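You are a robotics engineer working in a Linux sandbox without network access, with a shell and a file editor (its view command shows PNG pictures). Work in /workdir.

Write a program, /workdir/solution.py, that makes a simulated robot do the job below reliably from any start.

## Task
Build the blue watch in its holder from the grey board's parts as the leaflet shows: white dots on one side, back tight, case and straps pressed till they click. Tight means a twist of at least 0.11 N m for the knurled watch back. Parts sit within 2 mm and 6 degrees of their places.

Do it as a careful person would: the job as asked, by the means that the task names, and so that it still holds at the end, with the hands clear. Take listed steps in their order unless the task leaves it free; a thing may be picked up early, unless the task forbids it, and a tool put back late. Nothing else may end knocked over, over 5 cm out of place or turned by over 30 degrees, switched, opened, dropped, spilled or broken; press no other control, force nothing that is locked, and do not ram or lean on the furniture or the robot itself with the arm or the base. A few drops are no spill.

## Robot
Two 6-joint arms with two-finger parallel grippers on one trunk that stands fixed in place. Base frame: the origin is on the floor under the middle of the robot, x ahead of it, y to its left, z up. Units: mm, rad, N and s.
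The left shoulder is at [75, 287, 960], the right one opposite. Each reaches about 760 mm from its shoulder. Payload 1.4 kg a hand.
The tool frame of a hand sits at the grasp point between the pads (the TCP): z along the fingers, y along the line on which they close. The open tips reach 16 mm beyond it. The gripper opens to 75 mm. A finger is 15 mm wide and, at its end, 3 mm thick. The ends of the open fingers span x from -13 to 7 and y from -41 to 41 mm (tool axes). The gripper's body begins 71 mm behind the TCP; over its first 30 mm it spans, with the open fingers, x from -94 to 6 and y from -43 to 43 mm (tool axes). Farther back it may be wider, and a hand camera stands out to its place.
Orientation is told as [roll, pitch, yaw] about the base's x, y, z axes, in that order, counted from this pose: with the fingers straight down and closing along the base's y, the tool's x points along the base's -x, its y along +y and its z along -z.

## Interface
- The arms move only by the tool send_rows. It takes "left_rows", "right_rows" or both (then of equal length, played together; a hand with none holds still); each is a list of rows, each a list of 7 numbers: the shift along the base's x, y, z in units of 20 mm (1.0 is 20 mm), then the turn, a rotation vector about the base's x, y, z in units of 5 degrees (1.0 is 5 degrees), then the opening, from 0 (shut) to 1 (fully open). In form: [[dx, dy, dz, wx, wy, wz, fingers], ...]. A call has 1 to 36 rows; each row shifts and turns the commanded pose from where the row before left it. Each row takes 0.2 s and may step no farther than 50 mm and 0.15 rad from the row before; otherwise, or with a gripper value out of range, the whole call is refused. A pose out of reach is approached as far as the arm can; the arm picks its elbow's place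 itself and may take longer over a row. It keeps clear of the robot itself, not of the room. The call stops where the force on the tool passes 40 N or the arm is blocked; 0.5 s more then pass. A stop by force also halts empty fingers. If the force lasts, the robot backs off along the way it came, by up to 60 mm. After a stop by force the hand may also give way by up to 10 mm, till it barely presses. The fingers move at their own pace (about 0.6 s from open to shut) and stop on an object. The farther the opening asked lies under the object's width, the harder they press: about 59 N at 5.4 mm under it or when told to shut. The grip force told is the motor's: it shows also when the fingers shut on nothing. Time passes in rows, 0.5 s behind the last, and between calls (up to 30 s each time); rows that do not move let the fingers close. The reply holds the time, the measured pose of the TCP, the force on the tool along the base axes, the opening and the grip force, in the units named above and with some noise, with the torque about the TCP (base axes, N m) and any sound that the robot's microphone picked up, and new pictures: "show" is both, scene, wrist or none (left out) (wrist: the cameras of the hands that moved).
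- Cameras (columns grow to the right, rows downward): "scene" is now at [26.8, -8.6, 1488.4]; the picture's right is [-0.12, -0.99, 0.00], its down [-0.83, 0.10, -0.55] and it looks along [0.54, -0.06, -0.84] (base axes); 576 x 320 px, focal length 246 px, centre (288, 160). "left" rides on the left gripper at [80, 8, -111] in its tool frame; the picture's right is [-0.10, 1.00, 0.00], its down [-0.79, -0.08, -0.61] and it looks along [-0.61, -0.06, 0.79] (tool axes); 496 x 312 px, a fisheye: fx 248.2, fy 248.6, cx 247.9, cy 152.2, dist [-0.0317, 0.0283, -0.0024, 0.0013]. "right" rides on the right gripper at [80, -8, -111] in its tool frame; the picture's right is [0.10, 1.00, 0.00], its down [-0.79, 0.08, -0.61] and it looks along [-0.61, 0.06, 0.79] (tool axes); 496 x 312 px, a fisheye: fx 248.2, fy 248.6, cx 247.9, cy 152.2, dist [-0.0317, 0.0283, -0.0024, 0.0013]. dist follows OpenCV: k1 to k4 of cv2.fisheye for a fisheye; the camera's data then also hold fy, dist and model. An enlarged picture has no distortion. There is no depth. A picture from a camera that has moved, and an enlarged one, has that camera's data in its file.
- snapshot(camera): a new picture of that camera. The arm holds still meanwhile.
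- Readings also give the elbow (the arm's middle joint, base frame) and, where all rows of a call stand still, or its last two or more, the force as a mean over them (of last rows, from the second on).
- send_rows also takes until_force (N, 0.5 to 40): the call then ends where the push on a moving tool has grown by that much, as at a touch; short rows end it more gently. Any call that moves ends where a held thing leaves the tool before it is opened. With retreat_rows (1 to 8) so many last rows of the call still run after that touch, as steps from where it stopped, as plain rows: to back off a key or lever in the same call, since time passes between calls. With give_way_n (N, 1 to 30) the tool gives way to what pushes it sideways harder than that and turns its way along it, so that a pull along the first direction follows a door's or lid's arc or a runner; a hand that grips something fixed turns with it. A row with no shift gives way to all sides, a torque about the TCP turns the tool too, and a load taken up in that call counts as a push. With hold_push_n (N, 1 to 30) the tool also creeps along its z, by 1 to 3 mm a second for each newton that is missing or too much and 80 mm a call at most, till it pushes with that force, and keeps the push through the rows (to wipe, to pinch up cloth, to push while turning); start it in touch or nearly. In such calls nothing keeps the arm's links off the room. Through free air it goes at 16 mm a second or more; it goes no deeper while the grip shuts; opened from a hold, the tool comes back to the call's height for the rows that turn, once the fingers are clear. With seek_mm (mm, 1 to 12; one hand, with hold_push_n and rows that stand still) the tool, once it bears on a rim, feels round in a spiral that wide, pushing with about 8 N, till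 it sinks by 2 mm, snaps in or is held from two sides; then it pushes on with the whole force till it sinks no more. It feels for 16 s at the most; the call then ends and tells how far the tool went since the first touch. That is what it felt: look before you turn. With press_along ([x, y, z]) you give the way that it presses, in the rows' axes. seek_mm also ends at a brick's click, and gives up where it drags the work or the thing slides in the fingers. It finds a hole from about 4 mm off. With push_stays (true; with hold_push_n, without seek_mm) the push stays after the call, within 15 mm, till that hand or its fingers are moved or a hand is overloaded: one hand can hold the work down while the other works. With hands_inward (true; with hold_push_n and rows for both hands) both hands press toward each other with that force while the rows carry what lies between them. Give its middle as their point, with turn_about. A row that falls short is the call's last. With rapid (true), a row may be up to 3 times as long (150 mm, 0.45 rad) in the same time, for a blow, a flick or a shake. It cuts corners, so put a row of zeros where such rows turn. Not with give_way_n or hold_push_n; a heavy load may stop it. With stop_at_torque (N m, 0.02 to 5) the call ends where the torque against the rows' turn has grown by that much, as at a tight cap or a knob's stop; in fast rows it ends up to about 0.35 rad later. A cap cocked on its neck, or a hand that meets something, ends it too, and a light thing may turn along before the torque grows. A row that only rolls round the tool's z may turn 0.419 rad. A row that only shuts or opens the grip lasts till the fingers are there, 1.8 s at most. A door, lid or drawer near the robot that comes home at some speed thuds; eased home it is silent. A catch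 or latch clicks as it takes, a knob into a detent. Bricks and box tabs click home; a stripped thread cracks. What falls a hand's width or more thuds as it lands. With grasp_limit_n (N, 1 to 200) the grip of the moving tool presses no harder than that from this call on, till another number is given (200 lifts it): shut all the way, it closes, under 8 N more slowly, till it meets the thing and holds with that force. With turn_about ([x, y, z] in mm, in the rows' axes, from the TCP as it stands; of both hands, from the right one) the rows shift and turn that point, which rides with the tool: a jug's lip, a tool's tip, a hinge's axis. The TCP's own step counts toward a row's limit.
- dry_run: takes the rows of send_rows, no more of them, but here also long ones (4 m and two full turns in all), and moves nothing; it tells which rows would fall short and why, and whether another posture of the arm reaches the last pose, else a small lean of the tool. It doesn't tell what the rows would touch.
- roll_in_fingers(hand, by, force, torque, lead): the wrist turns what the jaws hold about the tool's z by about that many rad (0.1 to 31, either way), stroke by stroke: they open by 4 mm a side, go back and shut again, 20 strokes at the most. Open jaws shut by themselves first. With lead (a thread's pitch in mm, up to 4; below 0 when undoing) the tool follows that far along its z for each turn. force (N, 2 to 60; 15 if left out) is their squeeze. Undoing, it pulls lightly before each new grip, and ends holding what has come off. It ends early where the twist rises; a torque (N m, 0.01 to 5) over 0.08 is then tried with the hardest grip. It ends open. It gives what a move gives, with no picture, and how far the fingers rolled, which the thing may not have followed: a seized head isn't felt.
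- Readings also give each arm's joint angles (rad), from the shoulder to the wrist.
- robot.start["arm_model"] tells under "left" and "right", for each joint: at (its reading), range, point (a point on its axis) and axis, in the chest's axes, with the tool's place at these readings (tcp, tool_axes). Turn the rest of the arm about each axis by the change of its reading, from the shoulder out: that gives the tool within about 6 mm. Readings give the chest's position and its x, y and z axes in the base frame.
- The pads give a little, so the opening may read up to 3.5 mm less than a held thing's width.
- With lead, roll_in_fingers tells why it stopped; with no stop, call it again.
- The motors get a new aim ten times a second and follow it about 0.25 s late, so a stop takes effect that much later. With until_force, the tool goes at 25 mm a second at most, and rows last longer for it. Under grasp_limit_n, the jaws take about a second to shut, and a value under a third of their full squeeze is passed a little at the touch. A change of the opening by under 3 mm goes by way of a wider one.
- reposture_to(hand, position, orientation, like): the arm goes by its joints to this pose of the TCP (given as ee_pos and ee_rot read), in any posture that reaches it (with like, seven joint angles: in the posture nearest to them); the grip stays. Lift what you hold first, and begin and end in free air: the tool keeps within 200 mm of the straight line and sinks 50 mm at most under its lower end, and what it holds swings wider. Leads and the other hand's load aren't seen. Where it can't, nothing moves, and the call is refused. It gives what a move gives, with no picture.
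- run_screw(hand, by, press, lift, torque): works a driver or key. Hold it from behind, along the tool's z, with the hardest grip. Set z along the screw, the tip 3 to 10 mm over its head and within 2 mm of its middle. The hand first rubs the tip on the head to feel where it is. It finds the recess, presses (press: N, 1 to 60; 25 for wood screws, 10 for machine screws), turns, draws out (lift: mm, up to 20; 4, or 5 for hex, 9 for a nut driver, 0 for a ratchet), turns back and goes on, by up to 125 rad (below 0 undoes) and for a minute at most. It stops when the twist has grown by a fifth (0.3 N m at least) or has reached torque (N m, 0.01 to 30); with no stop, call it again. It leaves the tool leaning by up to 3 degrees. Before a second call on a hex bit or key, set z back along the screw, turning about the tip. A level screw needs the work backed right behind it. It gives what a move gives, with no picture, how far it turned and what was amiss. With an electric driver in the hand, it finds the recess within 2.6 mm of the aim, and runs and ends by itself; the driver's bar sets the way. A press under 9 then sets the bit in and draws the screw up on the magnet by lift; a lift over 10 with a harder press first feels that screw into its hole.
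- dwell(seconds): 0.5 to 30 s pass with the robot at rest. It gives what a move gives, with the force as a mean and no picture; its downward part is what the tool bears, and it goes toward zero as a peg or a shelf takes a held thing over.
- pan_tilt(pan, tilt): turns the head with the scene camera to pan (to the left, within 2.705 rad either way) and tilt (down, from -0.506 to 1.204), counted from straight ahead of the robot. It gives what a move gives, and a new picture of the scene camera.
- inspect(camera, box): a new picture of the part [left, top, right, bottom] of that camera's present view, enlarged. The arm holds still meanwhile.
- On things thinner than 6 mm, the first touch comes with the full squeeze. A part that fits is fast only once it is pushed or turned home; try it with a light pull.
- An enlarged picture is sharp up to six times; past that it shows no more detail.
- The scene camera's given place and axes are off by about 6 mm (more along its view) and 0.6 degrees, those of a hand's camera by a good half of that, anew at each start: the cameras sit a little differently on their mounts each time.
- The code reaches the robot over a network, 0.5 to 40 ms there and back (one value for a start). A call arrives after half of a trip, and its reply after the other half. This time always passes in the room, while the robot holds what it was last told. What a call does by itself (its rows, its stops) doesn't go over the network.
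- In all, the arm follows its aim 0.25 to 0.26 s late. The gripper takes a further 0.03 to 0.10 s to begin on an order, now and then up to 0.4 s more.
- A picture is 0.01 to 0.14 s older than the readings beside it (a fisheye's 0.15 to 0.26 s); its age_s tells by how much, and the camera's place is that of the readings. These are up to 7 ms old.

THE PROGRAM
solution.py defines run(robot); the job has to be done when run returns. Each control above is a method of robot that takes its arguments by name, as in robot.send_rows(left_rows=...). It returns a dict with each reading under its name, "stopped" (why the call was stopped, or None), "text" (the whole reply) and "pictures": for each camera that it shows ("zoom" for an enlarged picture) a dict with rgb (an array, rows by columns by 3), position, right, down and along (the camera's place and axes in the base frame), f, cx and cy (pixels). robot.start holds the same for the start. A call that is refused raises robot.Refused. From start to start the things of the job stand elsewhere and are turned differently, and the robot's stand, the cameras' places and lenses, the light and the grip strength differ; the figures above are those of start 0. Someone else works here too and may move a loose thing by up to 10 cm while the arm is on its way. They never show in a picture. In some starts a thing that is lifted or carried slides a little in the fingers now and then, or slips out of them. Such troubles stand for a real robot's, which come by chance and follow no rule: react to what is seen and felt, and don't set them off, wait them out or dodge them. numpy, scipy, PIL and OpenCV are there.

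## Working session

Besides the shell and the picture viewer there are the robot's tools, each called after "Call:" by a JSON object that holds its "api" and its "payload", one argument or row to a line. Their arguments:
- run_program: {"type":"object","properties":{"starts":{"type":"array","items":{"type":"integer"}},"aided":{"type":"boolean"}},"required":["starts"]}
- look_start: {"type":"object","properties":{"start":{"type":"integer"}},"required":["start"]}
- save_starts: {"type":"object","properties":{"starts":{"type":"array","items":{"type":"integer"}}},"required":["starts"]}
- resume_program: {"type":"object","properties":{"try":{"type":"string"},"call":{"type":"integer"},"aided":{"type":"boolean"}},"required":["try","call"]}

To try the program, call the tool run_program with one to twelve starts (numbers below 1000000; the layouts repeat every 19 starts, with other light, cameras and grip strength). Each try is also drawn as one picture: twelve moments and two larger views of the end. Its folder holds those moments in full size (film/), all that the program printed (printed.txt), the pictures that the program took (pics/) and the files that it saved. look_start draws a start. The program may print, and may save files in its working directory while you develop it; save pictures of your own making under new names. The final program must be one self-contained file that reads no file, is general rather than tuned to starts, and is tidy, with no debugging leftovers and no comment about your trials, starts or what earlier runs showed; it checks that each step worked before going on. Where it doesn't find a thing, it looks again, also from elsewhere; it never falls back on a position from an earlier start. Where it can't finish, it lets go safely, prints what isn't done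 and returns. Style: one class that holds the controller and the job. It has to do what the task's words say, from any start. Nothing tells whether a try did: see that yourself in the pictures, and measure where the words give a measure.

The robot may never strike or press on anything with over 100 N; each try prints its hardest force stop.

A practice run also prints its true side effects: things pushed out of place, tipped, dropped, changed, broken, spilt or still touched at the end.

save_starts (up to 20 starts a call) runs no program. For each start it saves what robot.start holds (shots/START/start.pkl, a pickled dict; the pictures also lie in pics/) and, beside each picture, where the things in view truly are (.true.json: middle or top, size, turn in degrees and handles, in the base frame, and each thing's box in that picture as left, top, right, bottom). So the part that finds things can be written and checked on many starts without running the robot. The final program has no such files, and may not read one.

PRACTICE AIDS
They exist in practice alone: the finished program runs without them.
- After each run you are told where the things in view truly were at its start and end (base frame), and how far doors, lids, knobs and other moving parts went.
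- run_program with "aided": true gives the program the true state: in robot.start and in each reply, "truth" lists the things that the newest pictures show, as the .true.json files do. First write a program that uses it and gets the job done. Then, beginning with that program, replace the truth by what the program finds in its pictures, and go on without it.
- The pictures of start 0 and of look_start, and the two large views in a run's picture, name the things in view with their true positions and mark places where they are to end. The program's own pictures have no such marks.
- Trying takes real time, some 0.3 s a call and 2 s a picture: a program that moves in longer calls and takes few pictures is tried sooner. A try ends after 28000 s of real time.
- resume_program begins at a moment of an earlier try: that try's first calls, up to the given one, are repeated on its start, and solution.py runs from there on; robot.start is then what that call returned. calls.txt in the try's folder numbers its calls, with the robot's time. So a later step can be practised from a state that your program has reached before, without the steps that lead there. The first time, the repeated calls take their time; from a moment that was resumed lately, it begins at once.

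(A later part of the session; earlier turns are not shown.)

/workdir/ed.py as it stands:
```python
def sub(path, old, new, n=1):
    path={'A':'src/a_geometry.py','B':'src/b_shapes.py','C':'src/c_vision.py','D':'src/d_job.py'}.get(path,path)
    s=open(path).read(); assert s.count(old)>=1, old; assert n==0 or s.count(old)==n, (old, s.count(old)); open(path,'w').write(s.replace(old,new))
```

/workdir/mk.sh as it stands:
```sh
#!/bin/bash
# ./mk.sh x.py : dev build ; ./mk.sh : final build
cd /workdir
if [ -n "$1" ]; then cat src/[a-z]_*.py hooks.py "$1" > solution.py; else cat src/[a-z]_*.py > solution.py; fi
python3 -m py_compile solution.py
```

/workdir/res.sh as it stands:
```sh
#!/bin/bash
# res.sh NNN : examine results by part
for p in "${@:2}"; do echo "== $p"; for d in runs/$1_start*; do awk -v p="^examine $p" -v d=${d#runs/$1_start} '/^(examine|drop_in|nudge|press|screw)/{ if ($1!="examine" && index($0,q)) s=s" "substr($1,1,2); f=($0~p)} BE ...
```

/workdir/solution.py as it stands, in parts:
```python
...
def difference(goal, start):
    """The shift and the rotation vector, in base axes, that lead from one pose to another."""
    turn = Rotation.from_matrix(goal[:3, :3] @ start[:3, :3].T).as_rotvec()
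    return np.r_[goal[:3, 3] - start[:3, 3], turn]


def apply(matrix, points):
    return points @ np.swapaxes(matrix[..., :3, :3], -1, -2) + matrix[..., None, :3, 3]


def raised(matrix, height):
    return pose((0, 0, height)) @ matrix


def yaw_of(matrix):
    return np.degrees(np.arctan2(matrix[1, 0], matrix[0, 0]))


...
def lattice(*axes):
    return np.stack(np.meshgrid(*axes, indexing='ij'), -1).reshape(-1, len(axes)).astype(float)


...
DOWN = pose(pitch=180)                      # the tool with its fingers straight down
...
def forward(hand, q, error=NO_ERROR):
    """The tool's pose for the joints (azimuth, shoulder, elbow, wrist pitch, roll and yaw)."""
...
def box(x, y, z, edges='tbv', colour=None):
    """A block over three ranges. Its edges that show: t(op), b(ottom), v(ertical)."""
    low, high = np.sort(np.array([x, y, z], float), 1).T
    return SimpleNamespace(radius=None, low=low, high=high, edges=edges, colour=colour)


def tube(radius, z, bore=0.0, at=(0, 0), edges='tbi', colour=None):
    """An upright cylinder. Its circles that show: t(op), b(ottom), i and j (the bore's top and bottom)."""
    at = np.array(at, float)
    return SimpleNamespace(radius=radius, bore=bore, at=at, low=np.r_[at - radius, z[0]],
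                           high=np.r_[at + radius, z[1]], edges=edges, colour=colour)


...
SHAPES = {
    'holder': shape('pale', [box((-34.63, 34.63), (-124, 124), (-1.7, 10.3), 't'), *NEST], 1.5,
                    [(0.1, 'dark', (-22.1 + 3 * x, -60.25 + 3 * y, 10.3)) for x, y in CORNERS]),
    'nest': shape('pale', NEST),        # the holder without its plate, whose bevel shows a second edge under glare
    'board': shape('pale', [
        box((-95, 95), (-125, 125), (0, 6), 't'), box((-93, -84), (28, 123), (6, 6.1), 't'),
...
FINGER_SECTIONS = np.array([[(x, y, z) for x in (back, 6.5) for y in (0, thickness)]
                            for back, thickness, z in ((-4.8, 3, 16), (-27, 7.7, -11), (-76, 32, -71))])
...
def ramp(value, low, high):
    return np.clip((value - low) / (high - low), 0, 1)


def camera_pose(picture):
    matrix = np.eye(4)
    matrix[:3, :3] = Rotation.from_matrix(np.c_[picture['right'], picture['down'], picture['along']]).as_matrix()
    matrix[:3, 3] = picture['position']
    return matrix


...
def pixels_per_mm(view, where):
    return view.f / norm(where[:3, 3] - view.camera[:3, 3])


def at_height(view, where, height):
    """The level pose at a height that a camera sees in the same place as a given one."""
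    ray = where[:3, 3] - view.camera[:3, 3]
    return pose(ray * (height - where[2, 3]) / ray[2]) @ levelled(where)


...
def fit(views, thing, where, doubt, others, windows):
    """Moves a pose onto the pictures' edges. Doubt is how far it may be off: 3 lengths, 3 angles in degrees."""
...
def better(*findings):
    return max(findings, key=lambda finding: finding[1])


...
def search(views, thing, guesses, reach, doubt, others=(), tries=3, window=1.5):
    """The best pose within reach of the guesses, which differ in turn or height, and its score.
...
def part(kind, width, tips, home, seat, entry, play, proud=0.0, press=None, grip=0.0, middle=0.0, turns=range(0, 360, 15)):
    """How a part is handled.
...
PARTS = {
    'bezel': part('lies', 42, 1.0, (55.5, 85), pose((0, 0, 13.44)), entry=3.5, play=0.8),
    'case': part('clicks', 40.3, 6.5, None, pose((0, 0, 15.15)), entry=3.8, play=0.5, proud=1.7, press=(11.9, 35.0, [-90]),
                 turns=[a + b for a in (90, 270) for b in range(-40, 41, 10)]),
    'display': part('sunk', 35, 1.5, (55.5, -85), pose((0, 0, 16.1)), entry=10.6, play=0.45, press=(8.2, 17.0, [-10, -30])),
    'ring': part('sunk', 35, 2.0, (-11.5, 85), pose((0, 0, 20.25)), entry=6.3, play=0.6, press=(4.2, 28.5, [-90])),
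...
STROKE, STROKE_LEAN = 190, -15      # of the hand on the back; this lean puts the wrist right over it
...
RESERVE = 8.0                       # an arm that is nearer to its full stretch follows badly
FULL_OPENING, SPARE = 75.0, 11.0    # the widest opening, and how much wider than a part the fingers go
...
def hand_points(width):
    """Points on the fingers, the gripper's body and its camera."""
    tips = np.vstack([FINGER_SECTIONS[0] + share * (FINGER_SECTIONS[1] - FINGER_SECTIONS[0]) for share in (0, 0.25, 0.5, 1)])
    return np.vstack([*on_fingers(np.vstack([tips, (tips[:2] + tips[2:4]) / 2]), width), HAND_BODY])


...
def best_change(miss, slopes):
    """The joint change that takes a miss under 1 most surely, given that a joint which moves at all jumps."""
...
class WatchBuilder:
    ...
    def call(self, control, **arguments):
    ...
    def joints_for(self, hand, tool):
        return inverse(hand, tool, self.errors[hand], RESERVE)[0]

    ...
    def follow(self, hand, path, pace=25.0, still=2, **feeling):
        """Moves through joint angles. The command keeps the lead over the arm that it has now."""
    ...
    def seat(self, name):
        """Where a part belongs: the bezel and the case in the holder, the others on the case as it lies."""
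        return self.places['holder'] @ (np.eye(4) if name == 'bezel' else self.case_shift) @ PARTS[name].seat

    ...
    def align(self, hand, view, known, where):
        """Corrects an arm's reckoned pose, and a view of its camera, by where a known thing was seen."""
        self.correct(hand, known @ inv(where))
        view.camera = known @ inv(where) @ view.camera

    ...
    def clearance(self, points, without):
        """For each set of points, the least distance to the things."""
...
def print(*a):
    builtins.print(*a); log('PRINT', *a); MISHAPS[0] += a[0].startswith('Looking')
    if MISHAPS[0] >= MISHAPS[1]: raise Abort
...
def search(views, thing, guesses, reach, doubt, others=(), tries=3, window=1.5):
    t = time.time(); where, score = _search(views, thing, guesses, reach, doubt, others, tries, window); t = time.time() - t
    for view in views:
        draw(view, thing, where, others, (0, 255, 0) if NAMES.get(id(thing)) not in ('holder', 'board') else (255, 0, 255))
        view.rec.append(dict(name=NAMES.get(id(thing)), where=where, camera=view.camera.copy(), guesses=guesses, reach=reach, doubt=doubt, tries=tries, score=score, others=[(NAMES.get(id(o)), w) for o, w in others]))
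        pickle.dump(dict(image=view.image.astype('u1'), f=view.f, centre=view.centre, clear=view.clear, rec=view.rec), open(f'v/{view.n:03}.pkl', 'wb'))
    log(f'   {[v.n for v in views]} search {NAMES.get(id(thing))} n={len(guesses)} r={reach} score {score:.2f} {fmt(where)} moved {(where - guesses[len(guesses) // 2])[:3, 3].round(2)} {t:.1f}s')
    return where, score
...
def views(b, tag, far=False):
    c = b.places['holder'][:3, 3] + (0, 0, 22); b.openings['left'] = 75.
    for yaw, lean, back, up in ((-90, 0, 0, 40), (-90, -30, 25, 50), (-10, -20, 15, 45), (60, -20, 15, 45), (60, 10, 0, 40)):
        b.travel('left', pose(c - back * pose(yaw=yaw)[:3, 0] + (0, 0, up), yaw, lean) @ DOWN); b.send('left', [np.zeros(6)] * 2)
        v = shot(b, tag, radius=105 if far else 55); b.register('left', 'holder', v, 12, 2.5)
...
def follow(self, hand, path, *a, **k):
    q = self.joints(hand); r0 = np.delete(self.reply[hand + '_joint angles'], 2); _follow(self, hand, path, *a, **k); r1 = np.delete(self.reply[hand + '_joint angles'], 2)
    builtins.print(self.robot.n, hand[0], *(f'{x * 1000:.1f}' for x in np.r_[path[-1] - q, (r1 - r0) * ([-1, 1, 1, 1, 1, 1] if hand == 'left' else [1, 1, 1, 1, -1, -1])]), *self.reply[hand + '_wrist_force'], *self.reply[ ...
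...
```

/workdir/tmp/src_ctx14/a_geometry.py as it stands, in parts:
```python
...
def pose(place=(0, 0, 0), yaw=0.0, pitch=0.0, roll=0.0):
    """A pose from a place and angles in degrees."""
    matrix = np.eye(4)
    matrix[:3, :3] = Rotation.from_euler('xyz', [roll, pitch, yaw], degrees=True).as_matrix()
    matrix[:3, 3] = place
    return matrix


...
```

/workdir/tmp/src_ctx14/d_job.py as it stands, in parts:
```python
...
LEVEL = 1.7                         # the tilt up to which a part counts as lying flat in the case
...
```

```bash
cd /workdir && cat src/c_vision.py; cat src/[a-z]_*.py | awk '{print length}' | sort -n | uniq -c | tail -25
```

```text
# ------------------------------------------------------------------------------------ vision

IN_THE_OPEN, IN_SHADE = 15, 5       # the gloom of pictures from afar, and of those under a hand


def ramp(value, low, high):
    return np.clip((value - low) / (high - low), 0, 1)


def camera_pose(picture):
    matrix = np.eye(4)
    matrix[:3, :3] = Rotation.from_matrix(np.c_[picture['right'], picture['down'], picture['along']]).as_matrix()
    matrix[:3, 3] = picture['position']
    return matrix


def make_view(picture, camera, gloom):
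    """An enlarged picture with the pose of its camera. Gloom is the brightness under which colours fade."""
    image = picture['rgb'].astype(np.float32)
    return SimpleNamespace(image=image, smooth=cv2.GaussianBlur(image, (0, 0), 0.7), camera=camera, f=picture['f'],
                           centre=np.array([picture['cx'], picture['cy']]) - 0.5,
                           clear=np.ones(image.shape[:2], np.uint8), gloom=gloom, maps={})


def project(view, points):
    """The pixels of points that are given in the camera's frame."""
    return view.centre + view.f * points[..., :2] / np.maximum(points[..., 2:], 1)


def pixels_per_mm(view, where):
    return view.f / norm(where[:3, 3] - view.camera[:3, 3])


def at_height(view, where, height):
    """The level pose at a height that a camera sees in the same place as a given one."""
    ray = where[:3, 3] - view.camera[:3, 3]
    return pose(ray * (height - where[2, 3]) / ray[2]) @ levelled(where)


def colour_map(image, colour, gloom):
    """How well each pixel shows a colour, from 0 to 1."""
    r, g, b = cv2.split(image)
    top, bottom = np.maximum(np.maximum(r, g), b), np.minimum(np.minimum(r, g), b)
    if colour == 'blue':
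        return ramp((b - r) / (b + r + gloom), 0.15, 0.35)
    if colour == 'orange':
        lit = ramp((r - g) / (r + g + 15), 0.18, 0.26) * ramp(r - g, 40, 70)
        return np.maximum(lit, ramp((r - g) / (r + g + gloom), 0.3, 0.38))
    if colour == 'yellow':
        depth, hue = (g - b) / (g + b + gloom), g / (r + 1)
        faint = ramp(depth, 0.1, 0.22) * ramp(hue, 0.68, 0.76) * ramp(g, 40, 80)
        return np.maximum(faint, ramp(depth, 0.42, 0.55) * ramp(hue, 0.5, 0.6))
    if colour == 'amber':
        return ramp((r - b) / (r + b + gloom), 0.2, 0.4) * ramp(g / (r + 1), 0.5, 0.6)
    if colour == 'pale':
        return ramp(bottom / (top + 1), 0.45, 0.6) * ramp(top / gloom, 3.3, 5.3)
    if colour == 'black':
        return 1 - ramp(top, 40, 70)
    return ramp(1 - top / (cv2.dilate(top, np.ones((7, 7))) + 1), 0.05, 0.3)


def feature_map(view, kind, blur):
    """A colour map, or for 'edges' each pixel's edge direction as a vector of twice its angle."""
    blur = max(0.7, round(blur * 2) / 2)
    if (kind, blur) not in view.maps:
        if kind == 'edges':
            image = cv2.GaussianBlur(view.image, (0, 0), blur) * (blur / 8)
            gx, gy = cv2.Sobel(image, -1, 1, 0), cv2.Sobel(image, -1, 0, 1)
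            xx, xy, yy = (gx * gx).sum(2), (gx * gy).sum(2), (gy * gy).sum(2)
            found = np.dstack([xx - yy, 2 * xy]) * (view.clear / (xx + yy + 0.6 * view.gloom))[..., None]
        else:
            found = cv2.GaussianBlur(colour_map(view.smooth, kind, view.gloom) * view.clear, (0, 0), blur)
        view.maps[kind, blur] = found
    return view.maps[kind, blur]


def unhidden(view, thing, where, points, others):
    """Which of a thing's points neither it nor the other things hide."""
    seen = ~shadowed(thing.solids, (inv(where) @ view.camera)[:3, 3], points, -0.08)
    for other, place in others:
        seen &= ~shadowed(other.solids, (inv(place) @ view.camera)[:3, 3], apply(inv(place) @ where, points), 0.3)
    return seen


def in_picture(view, pixels):
    height, width = view.clear.shape
    column, row = np.round(pixels).astype(int).T
    inside = (column > 4) & (column < width - 5) & (row > 4) & (row < height - 5)
    return inside & (view.clear[np.clip(row, 0, height - 1), np.clip(column, 0, width - 1)] > 0)


def edge_pixels(view, to_camera, edges):
    """The pixels of edge points and the edges' normals there."""
    pixels = project(view, apply(to_camera, edges[:, :3]))
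    way = project(view, apply(to_camera, edges[:, :3] + 0.1 * edges[:, 3:])) - pixels
    return pixels, way[:, ::-1] * (-1, 1) / (norm(way, axis=1, keepdims=True) + 1e-9)


def scan(view, thing, where, shifts, grain, others=()):
    """Scores a thing at a pose under many shifts: up to 1 for its edges and 1 for its colours.

    Under small shifts only the points in the picture count, otherwise all that face the camera.
    """
    to_camera = inv(view.camera) @ where
    moves = (shifts @ view.camera[:3, :3]).T.astype(np.float32)
    blur = 0.4 * grain * pixels_per_mm(view, where)

    def counted(points):
        seen = unhidden(view, thing, where, points, others)
        return seen & in_picture(view, project(view, apply(to_camera, points))) if shifts.max() < 16 else seen

    def sample(kind, points):
        x, y, z = apply(to_camera, points).T.astype(np.float32)[:, :, None] + moves[:, None]
        z = np.float32(view.f) / np.maximum(z, 1)
        column, row = view.centre.astype(np.float32)
        return cv2.remap(feature_map(view, kind, blur), x * z + column, y * z + row, cv2.INTER_LINEAR)

    scores = np.zeros(len(shifts))
    edges = thing.edges[counted(thing.edges[:, :3])]
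    edges = edges if len(shifts) == 1 else thinned(edges, 200 if len(shifts) < 3000 else 100)
    if len(edges) > 15:
        x, y = edge_pixels(view, to_camera, edges)[1].T.astype(np.float32)
        found = sample('edges', edges[:, :3])
        scores += ((x * x - y * y) @ found[..., 0] + 2 * x * y @ found[..., 1]) / len(edges)
    for weight, colour, points in thing.paints:
        points = points[counted(points)]
        if weight and len(points):
            scores += weight * sample(colour, points).mean(0)
    return scores


def nearest_edges(view, pixels, normals, window):
    """How far along each normal the likeliest edge lies, and a weight for its strength."""
    steps = np.arange(-window - 2.0, window + 3)
    profile = 0
    for aside in (-1.5, 0, 1.5):
        at = (pixels + aside * normals[:, ::-1] * (1, -1))[:, None] + steps[:, None] * normals[:, None]
        profile += cv2.remap(view.smooth, at.astype(np.float32), None, cv2.INTER_LINEAR, borderMode=cv2.BORDER_REPLICATE)
    slope = norm(profile[:, 2:] - profile[:, :-2], axis=2) / 3
    before, peak, after, steps = slope[:, :-2], slope[:, 1:-1], slope[:, 2:], steps[2:-2]
    weight = ((peak >= before) & (peak > after) & (peak > 4)) * peak / (peak + 15)
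    best = np.arange(len(pixels)), (weight * np.exp(-0.5 * (steps / (0.8 * window)) ** 2)).argmax(1)
    fraction = 0.5 * (before - after)[best] / np.minimum((before - 2 * peak + after)[best], -1e-6)
    return steps[best[1]] + np.clip(fraction, -0.5, 0.5), weight[best]


def edge_misses(view, where, edges, window):
    """A row for each edge point in the picture: how its pixel moves with the pose, its miss, strength and scale."""
    to_camera, window = inv(view.camera) @ where, max(2, int(window * pixels_per_mm(view, where)))
    pixels, normals = edge_pixels(view, to_camera, edges)
    seen = in_picture(view, pixels)
    if seen.sum() < 15:
        return np.zeros((0, 9))
    points, pixels, normals = edges[seen, :3], pixels[seen], normals[seen]
    slopes = np.stack([((project(view, apply(to_camera, points + step)) - pixels) * normals).sum(1) * 100
                       for step in np.eye(3) / 100], 1)
    miss, strength = nearest_edges(view, pixels, normals, window)
    return np.c_[slopes, np.cross(points, slopes), miss, strength, np.full(len(miss), max(0.35 * window, 0.7))]


def fit(views, thing, where, doubt, others, windows):
    """Moves a pose onto the pictures' edges. Doubt is how far it may be off: 3 lengths, 3 angles in degrees."""
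    prior = np.diag(1 / (np.array(doubt) * ([1] * 3 + [np.pi / 180] * 3)) ** 2)
    total = np.zeros(6)
    for window in windows:
        visible = [thing.edges[unhidden(view, thing, where, thing.edges[:, :3], others)] for view in views]
        for _ in range(2):
            rows = np.vstack([edge_misses(view, where, edges, window) for view, edges in zip(views, visible)])
            slopes, (miss, strength, scale), change = rows[:, :6], rows[:, 6:].T, np.zeros(6)
            for _ in range(6):
                weights = 0.5 * strength / (1 + ((miss - slopes @ change) / scale) ** 2) ** 2
                change = np.linalg.solve(slopes.T * weights @ slopes + prior, slopes.T * weights @ miss - prior @ total)
            where, total = where @ from_twist(change), total + change
    return where


def agreement(views, thing, where, others=()):
    return np.mean([scan(view, thing, where, np.zeros((1, 3)), 0.5, others)[0] for view in views])


def better(*findings):
    return max(findings, key=lambda finding: finding[1])


def facing(views, thing, where, others):
    """A thing's pose, turned end for end if its marks clearly show it so."""
    turned = where @ pose(yaw=180)
    return turned if agreement(views, thing, turned, others) > agreement(views, thing, where, others) + 0.12 else where


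def search(views, thing, guesses, reach, doubt, others=(), tries=3, window=1.5):
    """The best pose within reach of the guesses, which differ in turn or height, and its score.

    Window is how far from its place in a guess an edge is looked for.
    """
    reach = np.broadcast_to(reach, 2)
    grain = max(np.sqrt(reach.prod()) / 80, min(reach.min() / 20, thing.size / 25), 0.5 / pixels_per_mm(views[0], guesses[0]), 0.4)
    shifts = lattice(spread(reach[0], grain), spread(reach[1], grain), [0])
    if reach.min() > 40:
        nearby = SimpleNamespace(solids=[], edges=thing.edges[:0],
                                 paints=[(1, thing.paints[0][1], lattice(spread(18, 6), spread(18, 6), [4]))])
        shifts = shifts[scan(views[0], nearby, guesses[0], shifts, grain) > 0.03]
        if len(shifts) < 2:
            return guesses[0], 0.0
    scores = np.array([sum(scan(view, thing, guess, shifts, grain, others) for view in views) for guess in guesses])
    best = guesses[0], 0.0
    for _ in range(tries):
        index, shift = np.unravel_index(scores.argmax(), scores.shape)
        where = pose(shifts[shift]) @ guesses[index]
        alike = [norm(guess[:3, :3] - where[:3, :3]) < 0.8 and abs(guess[2, 3] - where[2, 3]) < 1.9 for guess in guesses]
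        scores[np.ix_(alike, norm(shifts - shifts[shift], axis=1) < thing.size / 8)] = -np.inf
        where = fit(views, thing, where, doubt, others, [w for w in (2.5 * grain, 1.5 * grain, grain) if w > 1.5])
        where = fit(views, thing, where, doubt, others, [w for w in (1.5, 1.0, 0.6, 0.4, 0.3) if w <= window])
        best = better(best, (where, agreement(views, thing, where, others)))
    return best


def joined(view, things):
    """The edges that some things show in a picture, as one thing in the frame of the first."""
    rows = []
    for thing, where in things:
        others = [other for other in things if other[0] is not thing]
        edges, frame = thing.edges[unhidden(view, thing, where, thing.edges[:, :3], others)], inv(things[0][1]) @ where
        rows.append(np.c_[apply(frame, edges[:, :3]), edges[:, 3:] @ frame[:3, :3].T])
    return SimpleNamespace(solids=[], edges=np.vstack(rows), paints=[], size=things[0][0].size)


def finger_shift(view, tool, width):
    """By how much, in tool axes, the camera sits off its assumed place, and the share of outline found."""
    edges = np.vstack([along_lines(list(zip(line, line[1:])), 1.0) for line in on_fingers(FINGER_OUTLINE, width)])
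    fingers = SimpleNamespace(solids=[], edges=edges, paints=[])
    shifts = lattice(*[spread(10.5, 0.75)] * 3) @ tool[:3, :3].T
    where = pose(shifts[scan(view, fingers, tool, shifts, 1.0).argmax()]) @ tool
    where = fit([view], fingers, where, (3, 3, 3, 0.01, 0.01, 0.01), (), (1.0, 0.6, 0.4, 0.4))
    return (inv(where) @ tool)[:3, 3], agreement([view], fingers, where)


def mask(view, where, points):
    """Leaves out of a picture what some points of a thing enclose."""
    pixels = project(view, apply(inv(view.camera) @ where, points.reshape(-1, 3)))
    cv2.fillConvexPoly(view.clear, cv2.convexHull(np.clip(np.round(pixels), -9999, 9999).astype(np.int32)), 0)


def mask_fingers(view, tool, width):
    for sections in on_fingers(FINGER_SECTIONS, width):
        mask(view, tool, sections[:2])
        mask(view, tool, sections[1:])
    view.clear = cv2.erode(view.clear, np.ones((7, 7), np.uint8))

     18 110
      5 111
      5 112
      4 113
     12 114
     10 115
      4 116
      1 117
      9 118
      7 119
      5 120
      4 121
      3 122
      5 123
      3 124
      2 125
      2 126
      6 127
      3 128
      2 129
      3 131
      2 132
      2 133
      1 136
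      1 138
```

```bash
cd /workdir && python3 - <<'E'
from ed import sub
sub('D',"pose((0, 0, 16.1)), entry=10.6","pose((0, 0, 16.1), -0.6), entry=10.6")
sub('D',"np.array([1.9, 0.75, LEVEL, 1.7]) + count * np.array([0, 0.015, 0.04, 0.12])","np.array([1.9, 0.75, LEVEL, 1.1]) + count * np.array([0, 0.015, 0.04, 0.15])")
E
for f in src/*.py; do awk -v f=$f 'length>120{print f":"NR":"length": "$0}' $f; done; ./res.sh 046 display | cut -c1-220 | head -60
```

```text
src/a_geometry.py:82:122: NO_ERROR = np.zeros(6)                      # how an arm stands off its readings: a shift, and offsets of the wrist joints
src/b_shapes.py:110:122:     return [tube(18, (z, z + 2.4), edges='', colour=colour), tube(20.68, (z + 2.56, z + 6.09), edges='tb', colour=colour),
src/b_shapes.py:111:127:             tube(19.52, (z + 6.09, z + 7), edges='t', colour=colour), tube(12.95, (z + 7, z + 7.01), edges='t', colour=colour)]
src/b_shapes.py:142:123:         box((-5.46, 7.92), (-13.09, 7.42), (3.3, 7.89), 't'), box((-6.36, 8.58), (7.42, 13.71), (3.3, 7.89), 't', 'other'),
src/c_vision.py:139:121:         profile += cv2.remap(view.smooth, at.astype(np.float32), None, cv2.INTER_LINEAR, borderMode=cv2.BORDER_REPLICATE)
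src/c_vision.py:198:131:     grain = max(np.sqrt(reach.prod()) / 80, min(reach.min() / 20, thing.size / 25), 0.5 / pixels_per_mm(views[0], guesses[0]), 0.4)
src/c_vision.py:211:121:         alike = [norm(guess[:3, :3] - where[:3, :3]) < 0.8 and abs(guess[2, 3] - where[2, 3]) < 1.9 for guess in guesses]
src/d_job.py:4:123: def part(kind, width, tips, home, seat, entry, play, proud=0.0, press=None, grip=0.0, middle=0.0, turns=range(0, 360, 15)):
src/d_job.py:22:123:     'case': part('clicks', 40.3, 6.5, None, pose((0, 0, 15.15)), entry=3.8, play=0.5, proud=1.7, press=(11.9, 35.0, [-90]),
src/d_job.py:24:130:     'display': part('sunk', 35, 1.5, (55.5, -85), pose((0, 0, 16.1), -0.6), entry=10.6, play=0.45, press=(8.2, 17.0, [-10, -30])),
src/d_job.py:48:123: ARM_DOUBT = np.array([8.0, 8.0, 15.0])                                  # how far off an arm may be, away from its bearings
src/d_job.py:55:125:     tips = np.vstack([FINGER_SECTIONS[0] + share * (FINGER_SECTIONS[1] - FINGER_SECTIONS[0]) for share in (0, 0.25, 0.5, 1)])
src/d_job.py:73:128:         best = min(best, (left ** 2 + scatter @ (slopes ** 2).sum(0) + 1000 * (left > 0.9), change), key=lambda found: found[0])
src/d_job.py:84:121:         self.leads = {hand: np.zeros(6) for hand in HANDS}          # where each joint's command lies within its stiction
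src/d_job.py:85:123:         self.lags = {hand: np.zeros(6) for hand in HANDS}           # what each joint has fallen behind since it swung free
src/d_job.py:92:131:         self.built = {}                                             # the parts put into the holder, and how each lies off its seat
src/d_job.py:95:126:         self.misses = []                                            # tool poses at which a part was sought or gripped in vain
src/d_job.py:103:133:         if self.todo and PARTS[self.todo[0]].kind == 'clicks' and any(word in str(reply.get('heard')) for word in ('snap', 'click')):
src/d_job.py:137:132:         self.errors[hand] = least_squares(lambda error: difference(true, forward(hand, q, error)), self.errors[hand], method='lm').x
src/d_job.py:143:121:             self.call('send_rows', show='none', **{hand + '_rows': np.array(rows[first:first + 36]).tolist()}, **feeling)
src/d_job.py:236:126:             self.follow(hand, [q + way * (slack + np.maximum(np.abs(change) - 0.003, 0.0015))], pace=8, still=3 if far else 1)
src/d_job.py:255:129:         corner = np.clip(np.array([whole['cx'], whole['cy']]) + whole['f'] * np.array([x, y]) / z - extent / 2, 0, size - extent)
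src/d_job.py:297:136:             guesses = [at_height(close, rough, rough[2, 3] + z) @ pose(yaw=flip + yaw) for z in spread(18, 9) for yaw in spread(9, 1.5)]
src/d_job.py:343:122:                    for z in spread(reach / 4, 5 + turn) for yaw in spread(turn, 2.5) for pitch in leans for roll in leans]
src/d_job.py:344:131:         where, score = search([view], thing, guesses, reach, (reach,) * 3 + (turn + 1,) * 3, self.hiding(known), 2 + int(turn / 2))
src/d_job.py:354:124:         self.align('left', view, known, fit([view], SHAPES['nest'], known, (5, 5, 5, 1, 1, 1), self.hiding(known), windows))
src/d_job.py:359:132:         known, strap = self.places['holder'], [(SHAPES[name], self.tool('left') @ self.held.pose if self.held else self.seat(name))]
src/d_job.py:362:138:             where, score = search([view], watch, [raised(known, z) for z in spread(3, 1)], reach, (2, 2, 1, 0.5, 0.5, 0.5), strap, 4, 0.6)
src/d_job.py:438:129:         """Measures a lying part with a hand's camera; tells if it saw it. One that lies flat also gives the arm its bearings."""
src/d_job.py:448:127:             where, score = better((where, score), search(views, thing, guesses, max(reach, 16), (5, 5, 5, 8, 8, 5), others, 6))
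src/d_job.py:466:128:             guesses = [pivot @ pose((0, 0, z), pitch=lean) @ inv(pivot) @ known for z in spread(4, 2) for lean in spread(20, 5)]
src/d_job.py:491:133:         where, score = search([view], thing, [seat], 3 if closed else 2, (1, 1, 0.2, 0.15, 0.15, 1), self.hiding(seat, *left_out), 1)
src/d_job.py:505:124:                                              6 * ramp(spare, 35, RESERVE) ** 2 + 12 * ramp(spare, 2 * RESERVE, RESERVE) ** 2
src/d_job.py:521:127:         return (30 * ramp(self.clearance(points, (name,)), 2, -3) + 2 * ramp(self.clearance(points + (0, 0, 8), (name,)), 9, 2)
src/d_job.py:562:128:             cost += 12 * (np.abs(goals[:, :3, 1] @ missed[:3, 1]) > 0.94) * (norm(goals[:, :3, 3] - missed[:3, 3], axis=1) < 20)
src/d_job.py:669:127:         catching = self.seat(name)[2, 3] + spec.entry - 1 if spec.kind == 'screws' else 0.0    # a thread takes hold down there
src/d_job.py:785:125:         tool = pose((0, 0, 3.6), bearing + STROKE / 2 - yaw_of(self.seat('back')), STROKE_LEAN) @ DOWN @ pose((-1.5, 0, -16))
src/d_job.py:795:127:         path = [self.joints_for('left', centre @ pose(yaw=-turn) @ inv(centre) @ start) for turn in np.linspace(0, STROKE, 34)]
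src/d_job.py:803:127:         """Turns the back till the twist has ended two strokes running at their start, or till the fingers must be slipping."""
== display
58: dr F[0.2 0.6 1.4 -1.4 1.7 0.4]  F[0.1 0.3 1.4 -3.1 3.3 -0.1]  T[-0.5 0. 0.2 0.4 -0. 0.4] 
62: dr F[-0.2 0.4 0.4 0.3 -0.3 3.1]  nu pr F[-0.1 0.5 0.4 0.4 -0.2 2.8]  nu pr F[-0.1 0.5 0.4 0.4 -0.2 1.7] 
63: dr T[0.4 -0. 0.2 0.3 -0.2 0.1] 
64: dr F[0.3 -0.1 0.4 0.4 -0.2 -7.1]  nu pr F[0.1 0.1 0.3 0.4 -0. 3.2]  nu pr F[-0.2 0.4 0.4 0.4 -0.1 2.5]  nu pr F[-0.2 0.4 0.3 0.4 0. 2.1]  nu pr F[-0.3 0.4 0.4 0.4 -0.1 1.9] 
65: dr F[-0.1 -0.4 1.3 5.2 -2.1 0.8]  F[-0.4 -0.2 0.3 0.5 -0. 5.8]  nu pr F[-0.4 0.1 0.3 0.2 0.2 2.8]  nu pr F[-0.4 0.1 0.4 0.1 0.2 2. ] 
66: dr F[-0.2 0.4 0.4 0.4 -0.1 2.5]  nu pr T[-0.2 0.4 0.4 0.4 -0.3 -0.7] 
67: dr F[-0.3 -0.2 0.3 0.4 -0.2 3.3]  nu pr F[-0.1 -0. 0.3 0.4 -0.3 1.8] 
68: dr F[-0.2 -0.4 1.3 3.8 -4.1 -1. ]  F[-0.3 -0.2 0.3 0.1 -0.3 9.1]  nu pr T[-0.1 0.4 0.3 0.2 -0.5 -0.1] 
69: dr F[-0.2 -0.2 0.3 0.3 -0. 2.6]  nu pr F[0.1 -0.4 0.4 0.4 0. 2.7]  nu pr F[-0.3 -0.2 0.4 0.3 0. 2.6]  nu pr F[-0.4 -0.1 0.4 0.2 -0. 2.3]  nu pr T[-0.4 0.1 0.4 0.2 -0.2 -0.6] 
73: dr T[-0.1 0.4 0.3 0.3 -0.2 -0.5] 
76: dr F[0.4 0.2 0.3 0.4 -0.1 2.3]  nu pr T[-0.2 0.4 0.3 0.3 -0.2 1.1] 
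79: dr T[0.4 0.1 0.3 0.3 -0.3 1. ] 
```

```bash
cd /workdir && for r in 040 041 042 043 044 045 046; do ./res.sh $r display 2>/dev/null | grep -o '^[0-9]*: dr [TF]\[[^]]*\]' ; done | tr -d '[]TF' | awk '{t=sqrt($6*$6+$7*$7); if (t<1.5) print $1,$8}' | sort -k2 -n | awk '{printf "%s%s ", $1,$2} END{print NR}'; cat t62.py; python3 t62.py 2>&1 | tail -50
```

```text
23:-7.4 64:-7.1 22:-6.6 5:-3. 11:-2.4 8:-2.4 47:-2. 46:-1.9 18:-1.8 0:-1.6 10:-1.6 41:-1.4 53:-1.4 43:-1.3 61:-1.3 48:-1.2 42:-1. 17:-0.9 32:-0.5 60:-0.5 73:-0.5 13:-0.4 26:-0.4 58:-0.4 4:-0.2 30:-0.1 33:-0.1 37:-0.1 39:-0. 16:0.1 63:0.1 14:0.2 9:0.2 55:0.4 6:0.4 44:0.5 1:0.6 50:0.7 10:0.8 17:0.9 15:1. 40:1. 79:1. 56:1.5 12:2. 76:2.3 51:2.5 66:2.5 69:2.6 57:3.1 62:3.1 67:3.3 52:5.2 46:22.3 48:22.3 55
import glob,re,numpy as np
for f in sorted(glob.glob('runs/04[0-5]_start*/dev.txt')):
    prev=None; nud=False; out=[]; on=False
    for l in open(f):
        if l.startswith('examine'): on='display' in l
        if l.startswith('nudge display'): nud=True
        if l.startswith(('pinch','drop_in')): prev=None
        if on and 'RESULT' in l:
            v=np.array(re.search(r'\[(.*?)\]',l)[1].split(),float)
            if nud and prev is not None and np.hypot(*prev[3:5])<1.7 and abs(prev[5])>1.6: out.append(f'{prev[5]}>{v[5]} ({(prev[5]-v[5])/(prev[5]+np.sign(prev[5])):.2f})')
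            prev=v; nud=False
    if out: print(f.split('/')[1],*out)
040_start11 -2.4>-0.5 (0.56)
040_start12 2.0>1.9 (0.03)
040_start18 -1.8>-1.3 (0.18)
041_start16 5.0>1.1 (0.65)
041_start2 5.4>3.3 (0.33) 3.3>1.9 (0.33)
041_start5 -3.0>-2.0 (0.25)
041_start8 -2.4>0.2 (0.76)
042_start22 -6.6>-4.4 (0.29) -4.4>-4.1 (0.06) -4.1>-2.2 (0.37)
042_start23 -7.4>0.5 (0.94)
042_start36 2.2>-0.2 (0.75)
043_start46 -1.9>0.1 (0.69)
043_start47 -2.0>1.2 (1.07)
045_start51 2.5>0.3 (0.63)
045_start52 5.2>1.9 (0.53) 1.9>1.0 (0.31)
045_start57 3.1>2.5 (0.15) 2.5>0.9 (0.46)
045_start59 7.9>7.0 (0.10) 7.0>6.6 (0.05) 6.6>6.0 (0.08) 6.0>5.2 (0.11) 5.2>3.5 (0.27) 3.5>2.9 (0.13) 2.9>2.7 (0.05) 2.7>0.9 (0.49)
```

```bash
cd /workdir && ./mk.sh && cp solution.py tmp/pre_wrap.py && python3 - <<'E'
from ed import sub
sub('A',"NO_ERROR = np.zeros(6)                      # how an arm stands off its readings: a shift, and offsets of the wrist joints",
        "NO_ERROR = np.zeros(6)                      # how an arm stands off its readings: a shift, and three wrist angles")
sub('B',"""    return [tube(18, (z, z + 2.4), edges='', colour=colour), tube(20.68, (z + 2.56, z + 6.09), edges='tb', colour=colour),
            tube(19.52, (z + 6.09, z + 7), edges='t', colour=colour), tube(12.95, (z + 7, z + 7.01), edges='t', colour=colour)]
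""","""    steps = (18, 0, 2.4, ''), (20.68, 2.56, 6.09, 'tb'), (19.52, 6.09, 7, 't'), (12.95, 7, 7.01, 't')
    return [tube(radius, (z + low, z + high), edges=edges, colour=colour) for radius, low, high, edges in steps]
""")
sub('B',"""        box((-5.46, 7.92), (-13.09, 7.42), (3.3, 7.89), 't'), box((-6.36, 8.58), (7.42, 13.71), (3.3, 7.89), 't', 'other'),
""","""        box((-5.46, 7.92), (-13.09, 7.42), (3.3, 7.89), 't'),
        box((-6.36, 8.58), (7.42, 13.71), (3.3, 7.89), 't', 'other'),
""")
sub('C',"""        profile += cv2.remap(view.smooth, at.astype(np.float32), None, cv2.INTER_LINEAR, borderMode=cv2.BORDER_REPLICATE)
""","""        profile += cv2.remap(view.smooth, np.float32(at), None, cv2.INTER_LINEAR, borderMode=cv2.BORDER_REPLICATE)
""")
sub('C',"""    reach = np.broadcast_to(reach, 2)
    grain = max(np.sqrt(reach.prod()) / 80, min(reach.min() / 20, thing.size / 25), 0.5 / pixels_per_mm(views[0], guesses[0]), 0.4)
""","""    reach, half_pixel = np.broadcast_to(reach, 2), 0.5 / pixels_per_mm(views[0], guesses[0])
    grain = max(np.sqrt(reach.prod()) / 80, min(reach.min() / 20, thing.size / 25), half_pixel, 0.4)
""")
sub('C',"""        alike = [norm(guess[:3, :3] - where[:3, :3]) < 0.8 and abs(guess[2, 3] - where[2, 3]) < 1.9 for guess in guesses]
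""","""        alike = [norm((guess - where)[:3, :3]) < 0.8 and abs((guess - where)[2, 3]) < 1.9 for guess in guesses]
""")
sub('D',"""def part(kind, width, tips, home, seat, entry, play, proud=0.0, press=None, grip=0.0, middle=0.0, turns=range(0, 360, 15)):
""","""def part(kind, width, tips, home, seat, entry, play, proud=0.0, press=None, grip=0.0, middle=0.0,
         turns=range(0, 360, 15)):
""")
sub('D',"""    fingertips press it. grip, middle: where along its y the left and the right hand take it. turns: the
    angles from which it can be taken.
""","""    fingertips press it. grip, middle: where along its y the left and the right hand take it.
    turns: the angles from which it can be taken.
""")
sub('D',"""    'case': part('clicks', 40.3, 6.5, None, pose((0, 0, 15.15)), entry=3.8, play=0.5, proud=1.7, press=(11.9, 35.0, [-90]),
                 turns=[a + b for a in (90, 270) for b in range(-40, 41, 10)]),
    'display': part('sunk', 35, 1.5, (55.5, -85), pose((0, 0, 16.1), -0.6), entry=10.6, play=0.45, press=(8.2, 17.0, [-10, -30])),
""","""    'case': part('clicks', 40.3, 6.5, None, pose((0, 0, 15.15)), entry=3.8, play=0.5, proud=1.7,
                 press=(11.9, 35.0, [-90]), turns=[a + b for a in (90, 270) for b in range(-40, 41, 10)]),
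    'display': part('sunk', 35, 1.5, (55.5, -85), pose((0, 0, 16.1), -0.6), entry=10.6, play=0.45,
                    press=(8.2, 17.0, [-10, -30])),
""")
sub('D',"# how far off an arm may be, away from its bearings","# how far off an arm may be away from its plate")
sub('D',"""    tips = np.vstack([FINGER_SECTIONS[0] + share * (FINGER_SECTIONS[1] - FINGER_SECTIONS[0]) for share in (0, 0.25, 0.5, 1)])
""","""    end, higher = FINGER_SECTIONS[:2]
    tips = np.vstack([end + share * (higher - end) for share in (0, 0.25, 0.5, 1)])
""")
sub('D',"""        best = min(best, (left ** 2 + scatter @ (slopes ** 2).sum(0) + 1000 * (left > 0.9), change), key=lambda found: found[0])
""","""        cost = left ** 2 + scatter @ (slopes ** 2).sum(0) + 1000 * (left > 0.9)
        if cost < best[0]:
            best = cost, change
""")
sub('D',"# where each joint's command lies within its stiction","# where each joint's command lies in its stiction")
sub('D',"# what each joint has fallen behind since it swung free","# what each joint fell behind since it swung free")
sub('D',"# the parts put into the holder, and how each lies off its seat","# the parts put in, and how each lies off its seat")
sub('D',"# tool poses at which a part was sought or gripped in vain","# tool poses at which a part was sought in vain")
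sub('D',"""        if self.todo and PARTS[self.todo[0]].kind == 'clicks' and any(word in str(reply.get('heard')) for word in ('snap', 'click')):
""","""        heard = str(reply.get('heard'))
        if self.todo and PARTS[self.todo[0]].kind == 'clicks' and ('snap' in heard or 'click' in heard):
""")
sub('D',"""        self.errors[hand] = least_squares(lambda error: difference(true, forward(hand, q, error)), self.errors[hand], method='lm').x
""","""        self.errors[hand] = least_squares(lambda error: difference(true, forward(hand, q, error)),
                                          self.errors[hand], method='lm').x
""")
sub('D',"""        rows = [[*(step[:3] / 20), *(np.degrees(step[3:]) / 5), self.openings[hand] / FULL_OPENING] for step in steps]
        for first in range(0, len(rows), 36):
            self.call('send_rows', show='none', **{hand + '_rows': np.array(rows[first:first + 36]).tolist()}, **feeling)
""","""        opening = self.openings[hand] / FULL_OPENING
        rows = np.array([[*(step[:3] / 20), *(np.degrees(step[3:]) / 5), opening] for step in steps]).tolist()
        for first in range(0, len(rows), 36):
            self.call('send_rows', show='none', **{hand + '_rows': rows[first:first + 36]}, **feeling)
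""")
sub('D',"""            self.follow(hand, [q + way * (slack + np.maximum(np.abs(change) - 0.003, 0.0015))], pace=8, still=3 if far else 1)
""","""            step = way * (slack + np.maximum(np.abs(change) - 0.003, 0.0015))
            self.follow(hand, [q + step], pace=8, still=3 if far else 1)
""")
sub('D',"""        x, y, z = apply(inv(camera_pose(whole)), np.array([centre], float))[0]
        extent = size * width / size[0]
        corner = np.clip(np.array([whole['cx'], whole['cy']]) + whole['f'] * np.array([x, y]) / z - extent / 2, 0, size - extent)
""","""        ray = apply(inv(camera_pose(whole)), np.array([centre], float))[0]
        aside, extent = ray[:2] / ray[2], size * width / size[0]
        corner = np.clip(np.array([whole['cx'], whole['cy']]) + whole['f'] * aside - extent / 2, 0, size - extent)
""")
sub('D',"""            guesses = [at_height(close, rough, rough[2, 3] + z) @ pose(yaw=flip + yaw) for z in spread(18, 9) for yaw in spread(9, 1.5)]
""","""            guesses = [at_height(close, rough, rough[2, 3] + z) @ pose(yaw=flip + yaw)
                       for z in spread(18, 9) for yaw in spread(9, 1.5)]
""")
sub('D',"""        guesses = [known @ pose((0, 0, z), yaw, pitch, roll)
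                   for z in spread(reach / 4, 5 + turn) for yaw in spread(turn, 2.5) for pitch in leans for roll in leans]
        where, score = search([view], thing, guesses, reach, (reach,) * 3 + (turn + 1,) * 3, self.hiding(known), 2 + int(turn / 2))
""","""        guesses = [known @ pose((0, 0, z), yaw, pitch, roll)
                   for z, yaw, pitch, roll in lattice(spread(reach / 4, 5 + turn), spread(turn, 2.5), leans, leans)]
        doubt = (reach,) * 3 + (turn + 1,) * 3
        where, score = search([view], thing, guesses, reach, doubt, self.hiding(known), 2 + int(turn / 2))
""")
sub('D',"""        self.align('left', view, known, fit([view], SHAPES['nest'], known, (5, 5, 5, 1, 1, 1), self.hiding(known), windows))
""","""        where = fit([view], SHAPES['nest'], known, (5, 5, 5, 1, 1, 1), self.hiding(known), windows)
        self.align('left', view, known, where)
""")
sub('D',"""        known, strap = self.places['holder'], [(SHAPES[name], self.tool('left') @ self.held.pose if self.held else self.seat(name))]
""","""        known = self.places['holder']
        hiding = [(SHAPES[name], self.tool('left') @ self.held.pose if self.held else self.seat(name))]
""")
sub('D',"""            where, score = search([view], watch, [raised(known, z) for z in spread(3, 1)], reach, (2, 2, 1, 0.5, 0.5, 0.5), strap, 4, 0.6)
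        else:
            where, score = search([view], watch, [known], reach, (2, 2, 0.15, 0.2, 0.2, 0.5), strap, 1, 0.6)
""","""            guesses = [raised(known, z) for z in spread(3, 1)]
            where, score = search([view], watch, guesses, reach, (2, 2, 1, 0.5, 0.5, 0.5), hiding, 4, 0.6)
        else:
            where, score = search([view], watch, [known], reach, (2, 2, 0.15, 0.2, 0.2, 0.5), hiding, 1, 0.6)
""")
sub('D',"""Measures a lying part with a hand's camera; tells if it saw it. One that lies flat also gives the arm its bearings.""",
        """Measures a lying part with a hand's camera; tells if it saw it. If flat, it gives the arm its bearings.""")
sub('D',"""            where, score = better((where, score), search(views, thing, guesses, max(reach, 16), (5, 5, 5, 8, 8, 5), others, 6))
""","""            leaning = search(views, thing, guesses, max(reach, 16), (5, 5, 5, 8, 8, 5), others, 6)
            where, score = better((where, score), leaning)
""")
sub('D',"""            guesses = [pivot @ pose((0, 0, z), pitch=lean) @ inv(pivot) @ known for z in spread(4, 2) for lean in spread(20, 5)]
""","""            guesses = [pivot @ pose((0, 0, z), pitch=lean) @ inv(pivot) @ known
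                       for z in spread(4, 2) for lean in spread(20, 5)]
""")
sub('D',"""        where, score = search([view], thing, [seat], 3 if closed else 2, (1, 1, 0.2, 0.15, 0.15, 1), self.hiding(seat, *left_out), 1)
""","""        others = self.hiding(seat, *left_out)
        where, score = search([view], thing, [seat], 3 if closed else 2, (1, 1, 0.2, 0.15, 0.15, 1), others, 1)
""")
sub('D',"""            cost = np.maximum(cost, np.where((spare < RESERVE) | (room < 0.05), np.inf,
                                             6 * ramp(spare, 35, RESERVE) ** 2 + 12 * ramp(spare, 2 * RESERVE, RESERVE) ** 2
                                             + 4 * ramp(room, 0.3, 0.05) ** 2))
""","""            stretched = 6 * ramp(spare, 35, RESERVE) ** 2 + 12 * ramp(spare, 2 * RESERVE, RESERVE) ** 2
            bent = 4 * ramp(room, 0.3, 0.05) ** 2
            cost = np.maximum(cost, np.where((spare < RESERVE) | (room < 0.05), np.inf, stretched + bent))
""")
sub('D',"""        return (30 * ramp(self.clearance(points, (name,)), 2, -3) + 2 * ramp(self.clearance(points + (0, 0, 8), (name,)), 9, 2)
""","""        return (30 * ramp(self.clearance(points, (name,)), 2, -3)
                + 2 * ramp(self.clearance(points + (0, 0, 8), (name,)), 9, 2)
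""")
sub('D',"""            cost += 12 * (np.abs(goals[:, :3, 1] @ missed[:3, 1]) > 0.94) * (norm(goals[:, :3, 3] - missed[:3, 3], axis=1) < 20)
""","""            alike = np.abs(goals[:, :3, 1] @ missed[:3, 1]) > 0.94
            cost += 12 * alike * (norm(goals[:, :3, 3] - missed[:3, 3], axis=1) < 20)
""")
sub('D',"""        catching = self.seat(name)[2, 3] + spec.entry - 1 if spec.kind == 'screws' else 0.0    # a thread takes hold down there
""","""        catching = self.seat(name)[2, 3] + spec.entry - 1 if spec.kind == 'screws' else 0.0    # where threads meet
""")
sub('D',"""        tool = pose((0, 0, 3.6), bearing + STROKE / 2 - yaw_of(self.seat('back')), STROKE_LEAN) @ DOWN @ pose((-1.5, 0, -16))
""","""        wound_back = bearing + STROKE / 2 - yaw_of(self.seat('back'))
        tool = pose((0, 0, 3.6), wound_back, STROKE_LEAN) @ DOWN @ pose((-1.5, 0, -16))
""")
sub('D',"""        path = [self.joints_for('left', centre @ pose(yaw=-turn) @ inv(centre) @ start) for turn in np.linspace(0, STROKE, 34)]
""","""        path = [self.joints_for('left', centre @ pose(yaw=-turn) @ inv(centre) @ start)
                for turn in np.linspace(0, STROKE, 34)]
""")
sub('D',"""Turns the back till the twist has ended two strokes running at their start, or till the fingers must be slipping.""",
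        """Turns the back till the twist ends two strokes running at their start, or the fingers must be slipping.""")
E
for f in src/*.py; do awk -v f=$f 'length>120{print f":"NR":"length": "$0}' $f; done; ./mk.sh; python3 t40.py; diff tmp/pre_wrap.py solution.py | grep -c '^>'; python3 - <<'E'
import importlib.util, numpy as np
def load(p):
    s=importlib.util.spec_from_file_location('m',p); m=importlib.util.module_from_spec(s); s.loader.exec_module(m); return m
a,b=load('/workdir/tmp/pre_wrap.py'),load('/workdir/solution.py')
print(all(np.allclose(a.SHAPES[k].edges,b.SHAPES[k].edges) for k in a.SHAPES), np.allclose(a.hand_points(50),b.hand_points(50)))
r=np.random.default_rng(0)
print(all(np.allclose(a.best_change(m,s),b.best_change(m,s)) for m,s in [(r.normal(size=6)*3,r.normal(size=(6,6))*200) for _ in range(30)]))
E
```

```text
unused {'build', '__init__'}
undefined x top
undefined y top
undefined back top
undefined thickness top
undefined z top
undefined a top
undefined b top
71
True True
True
```

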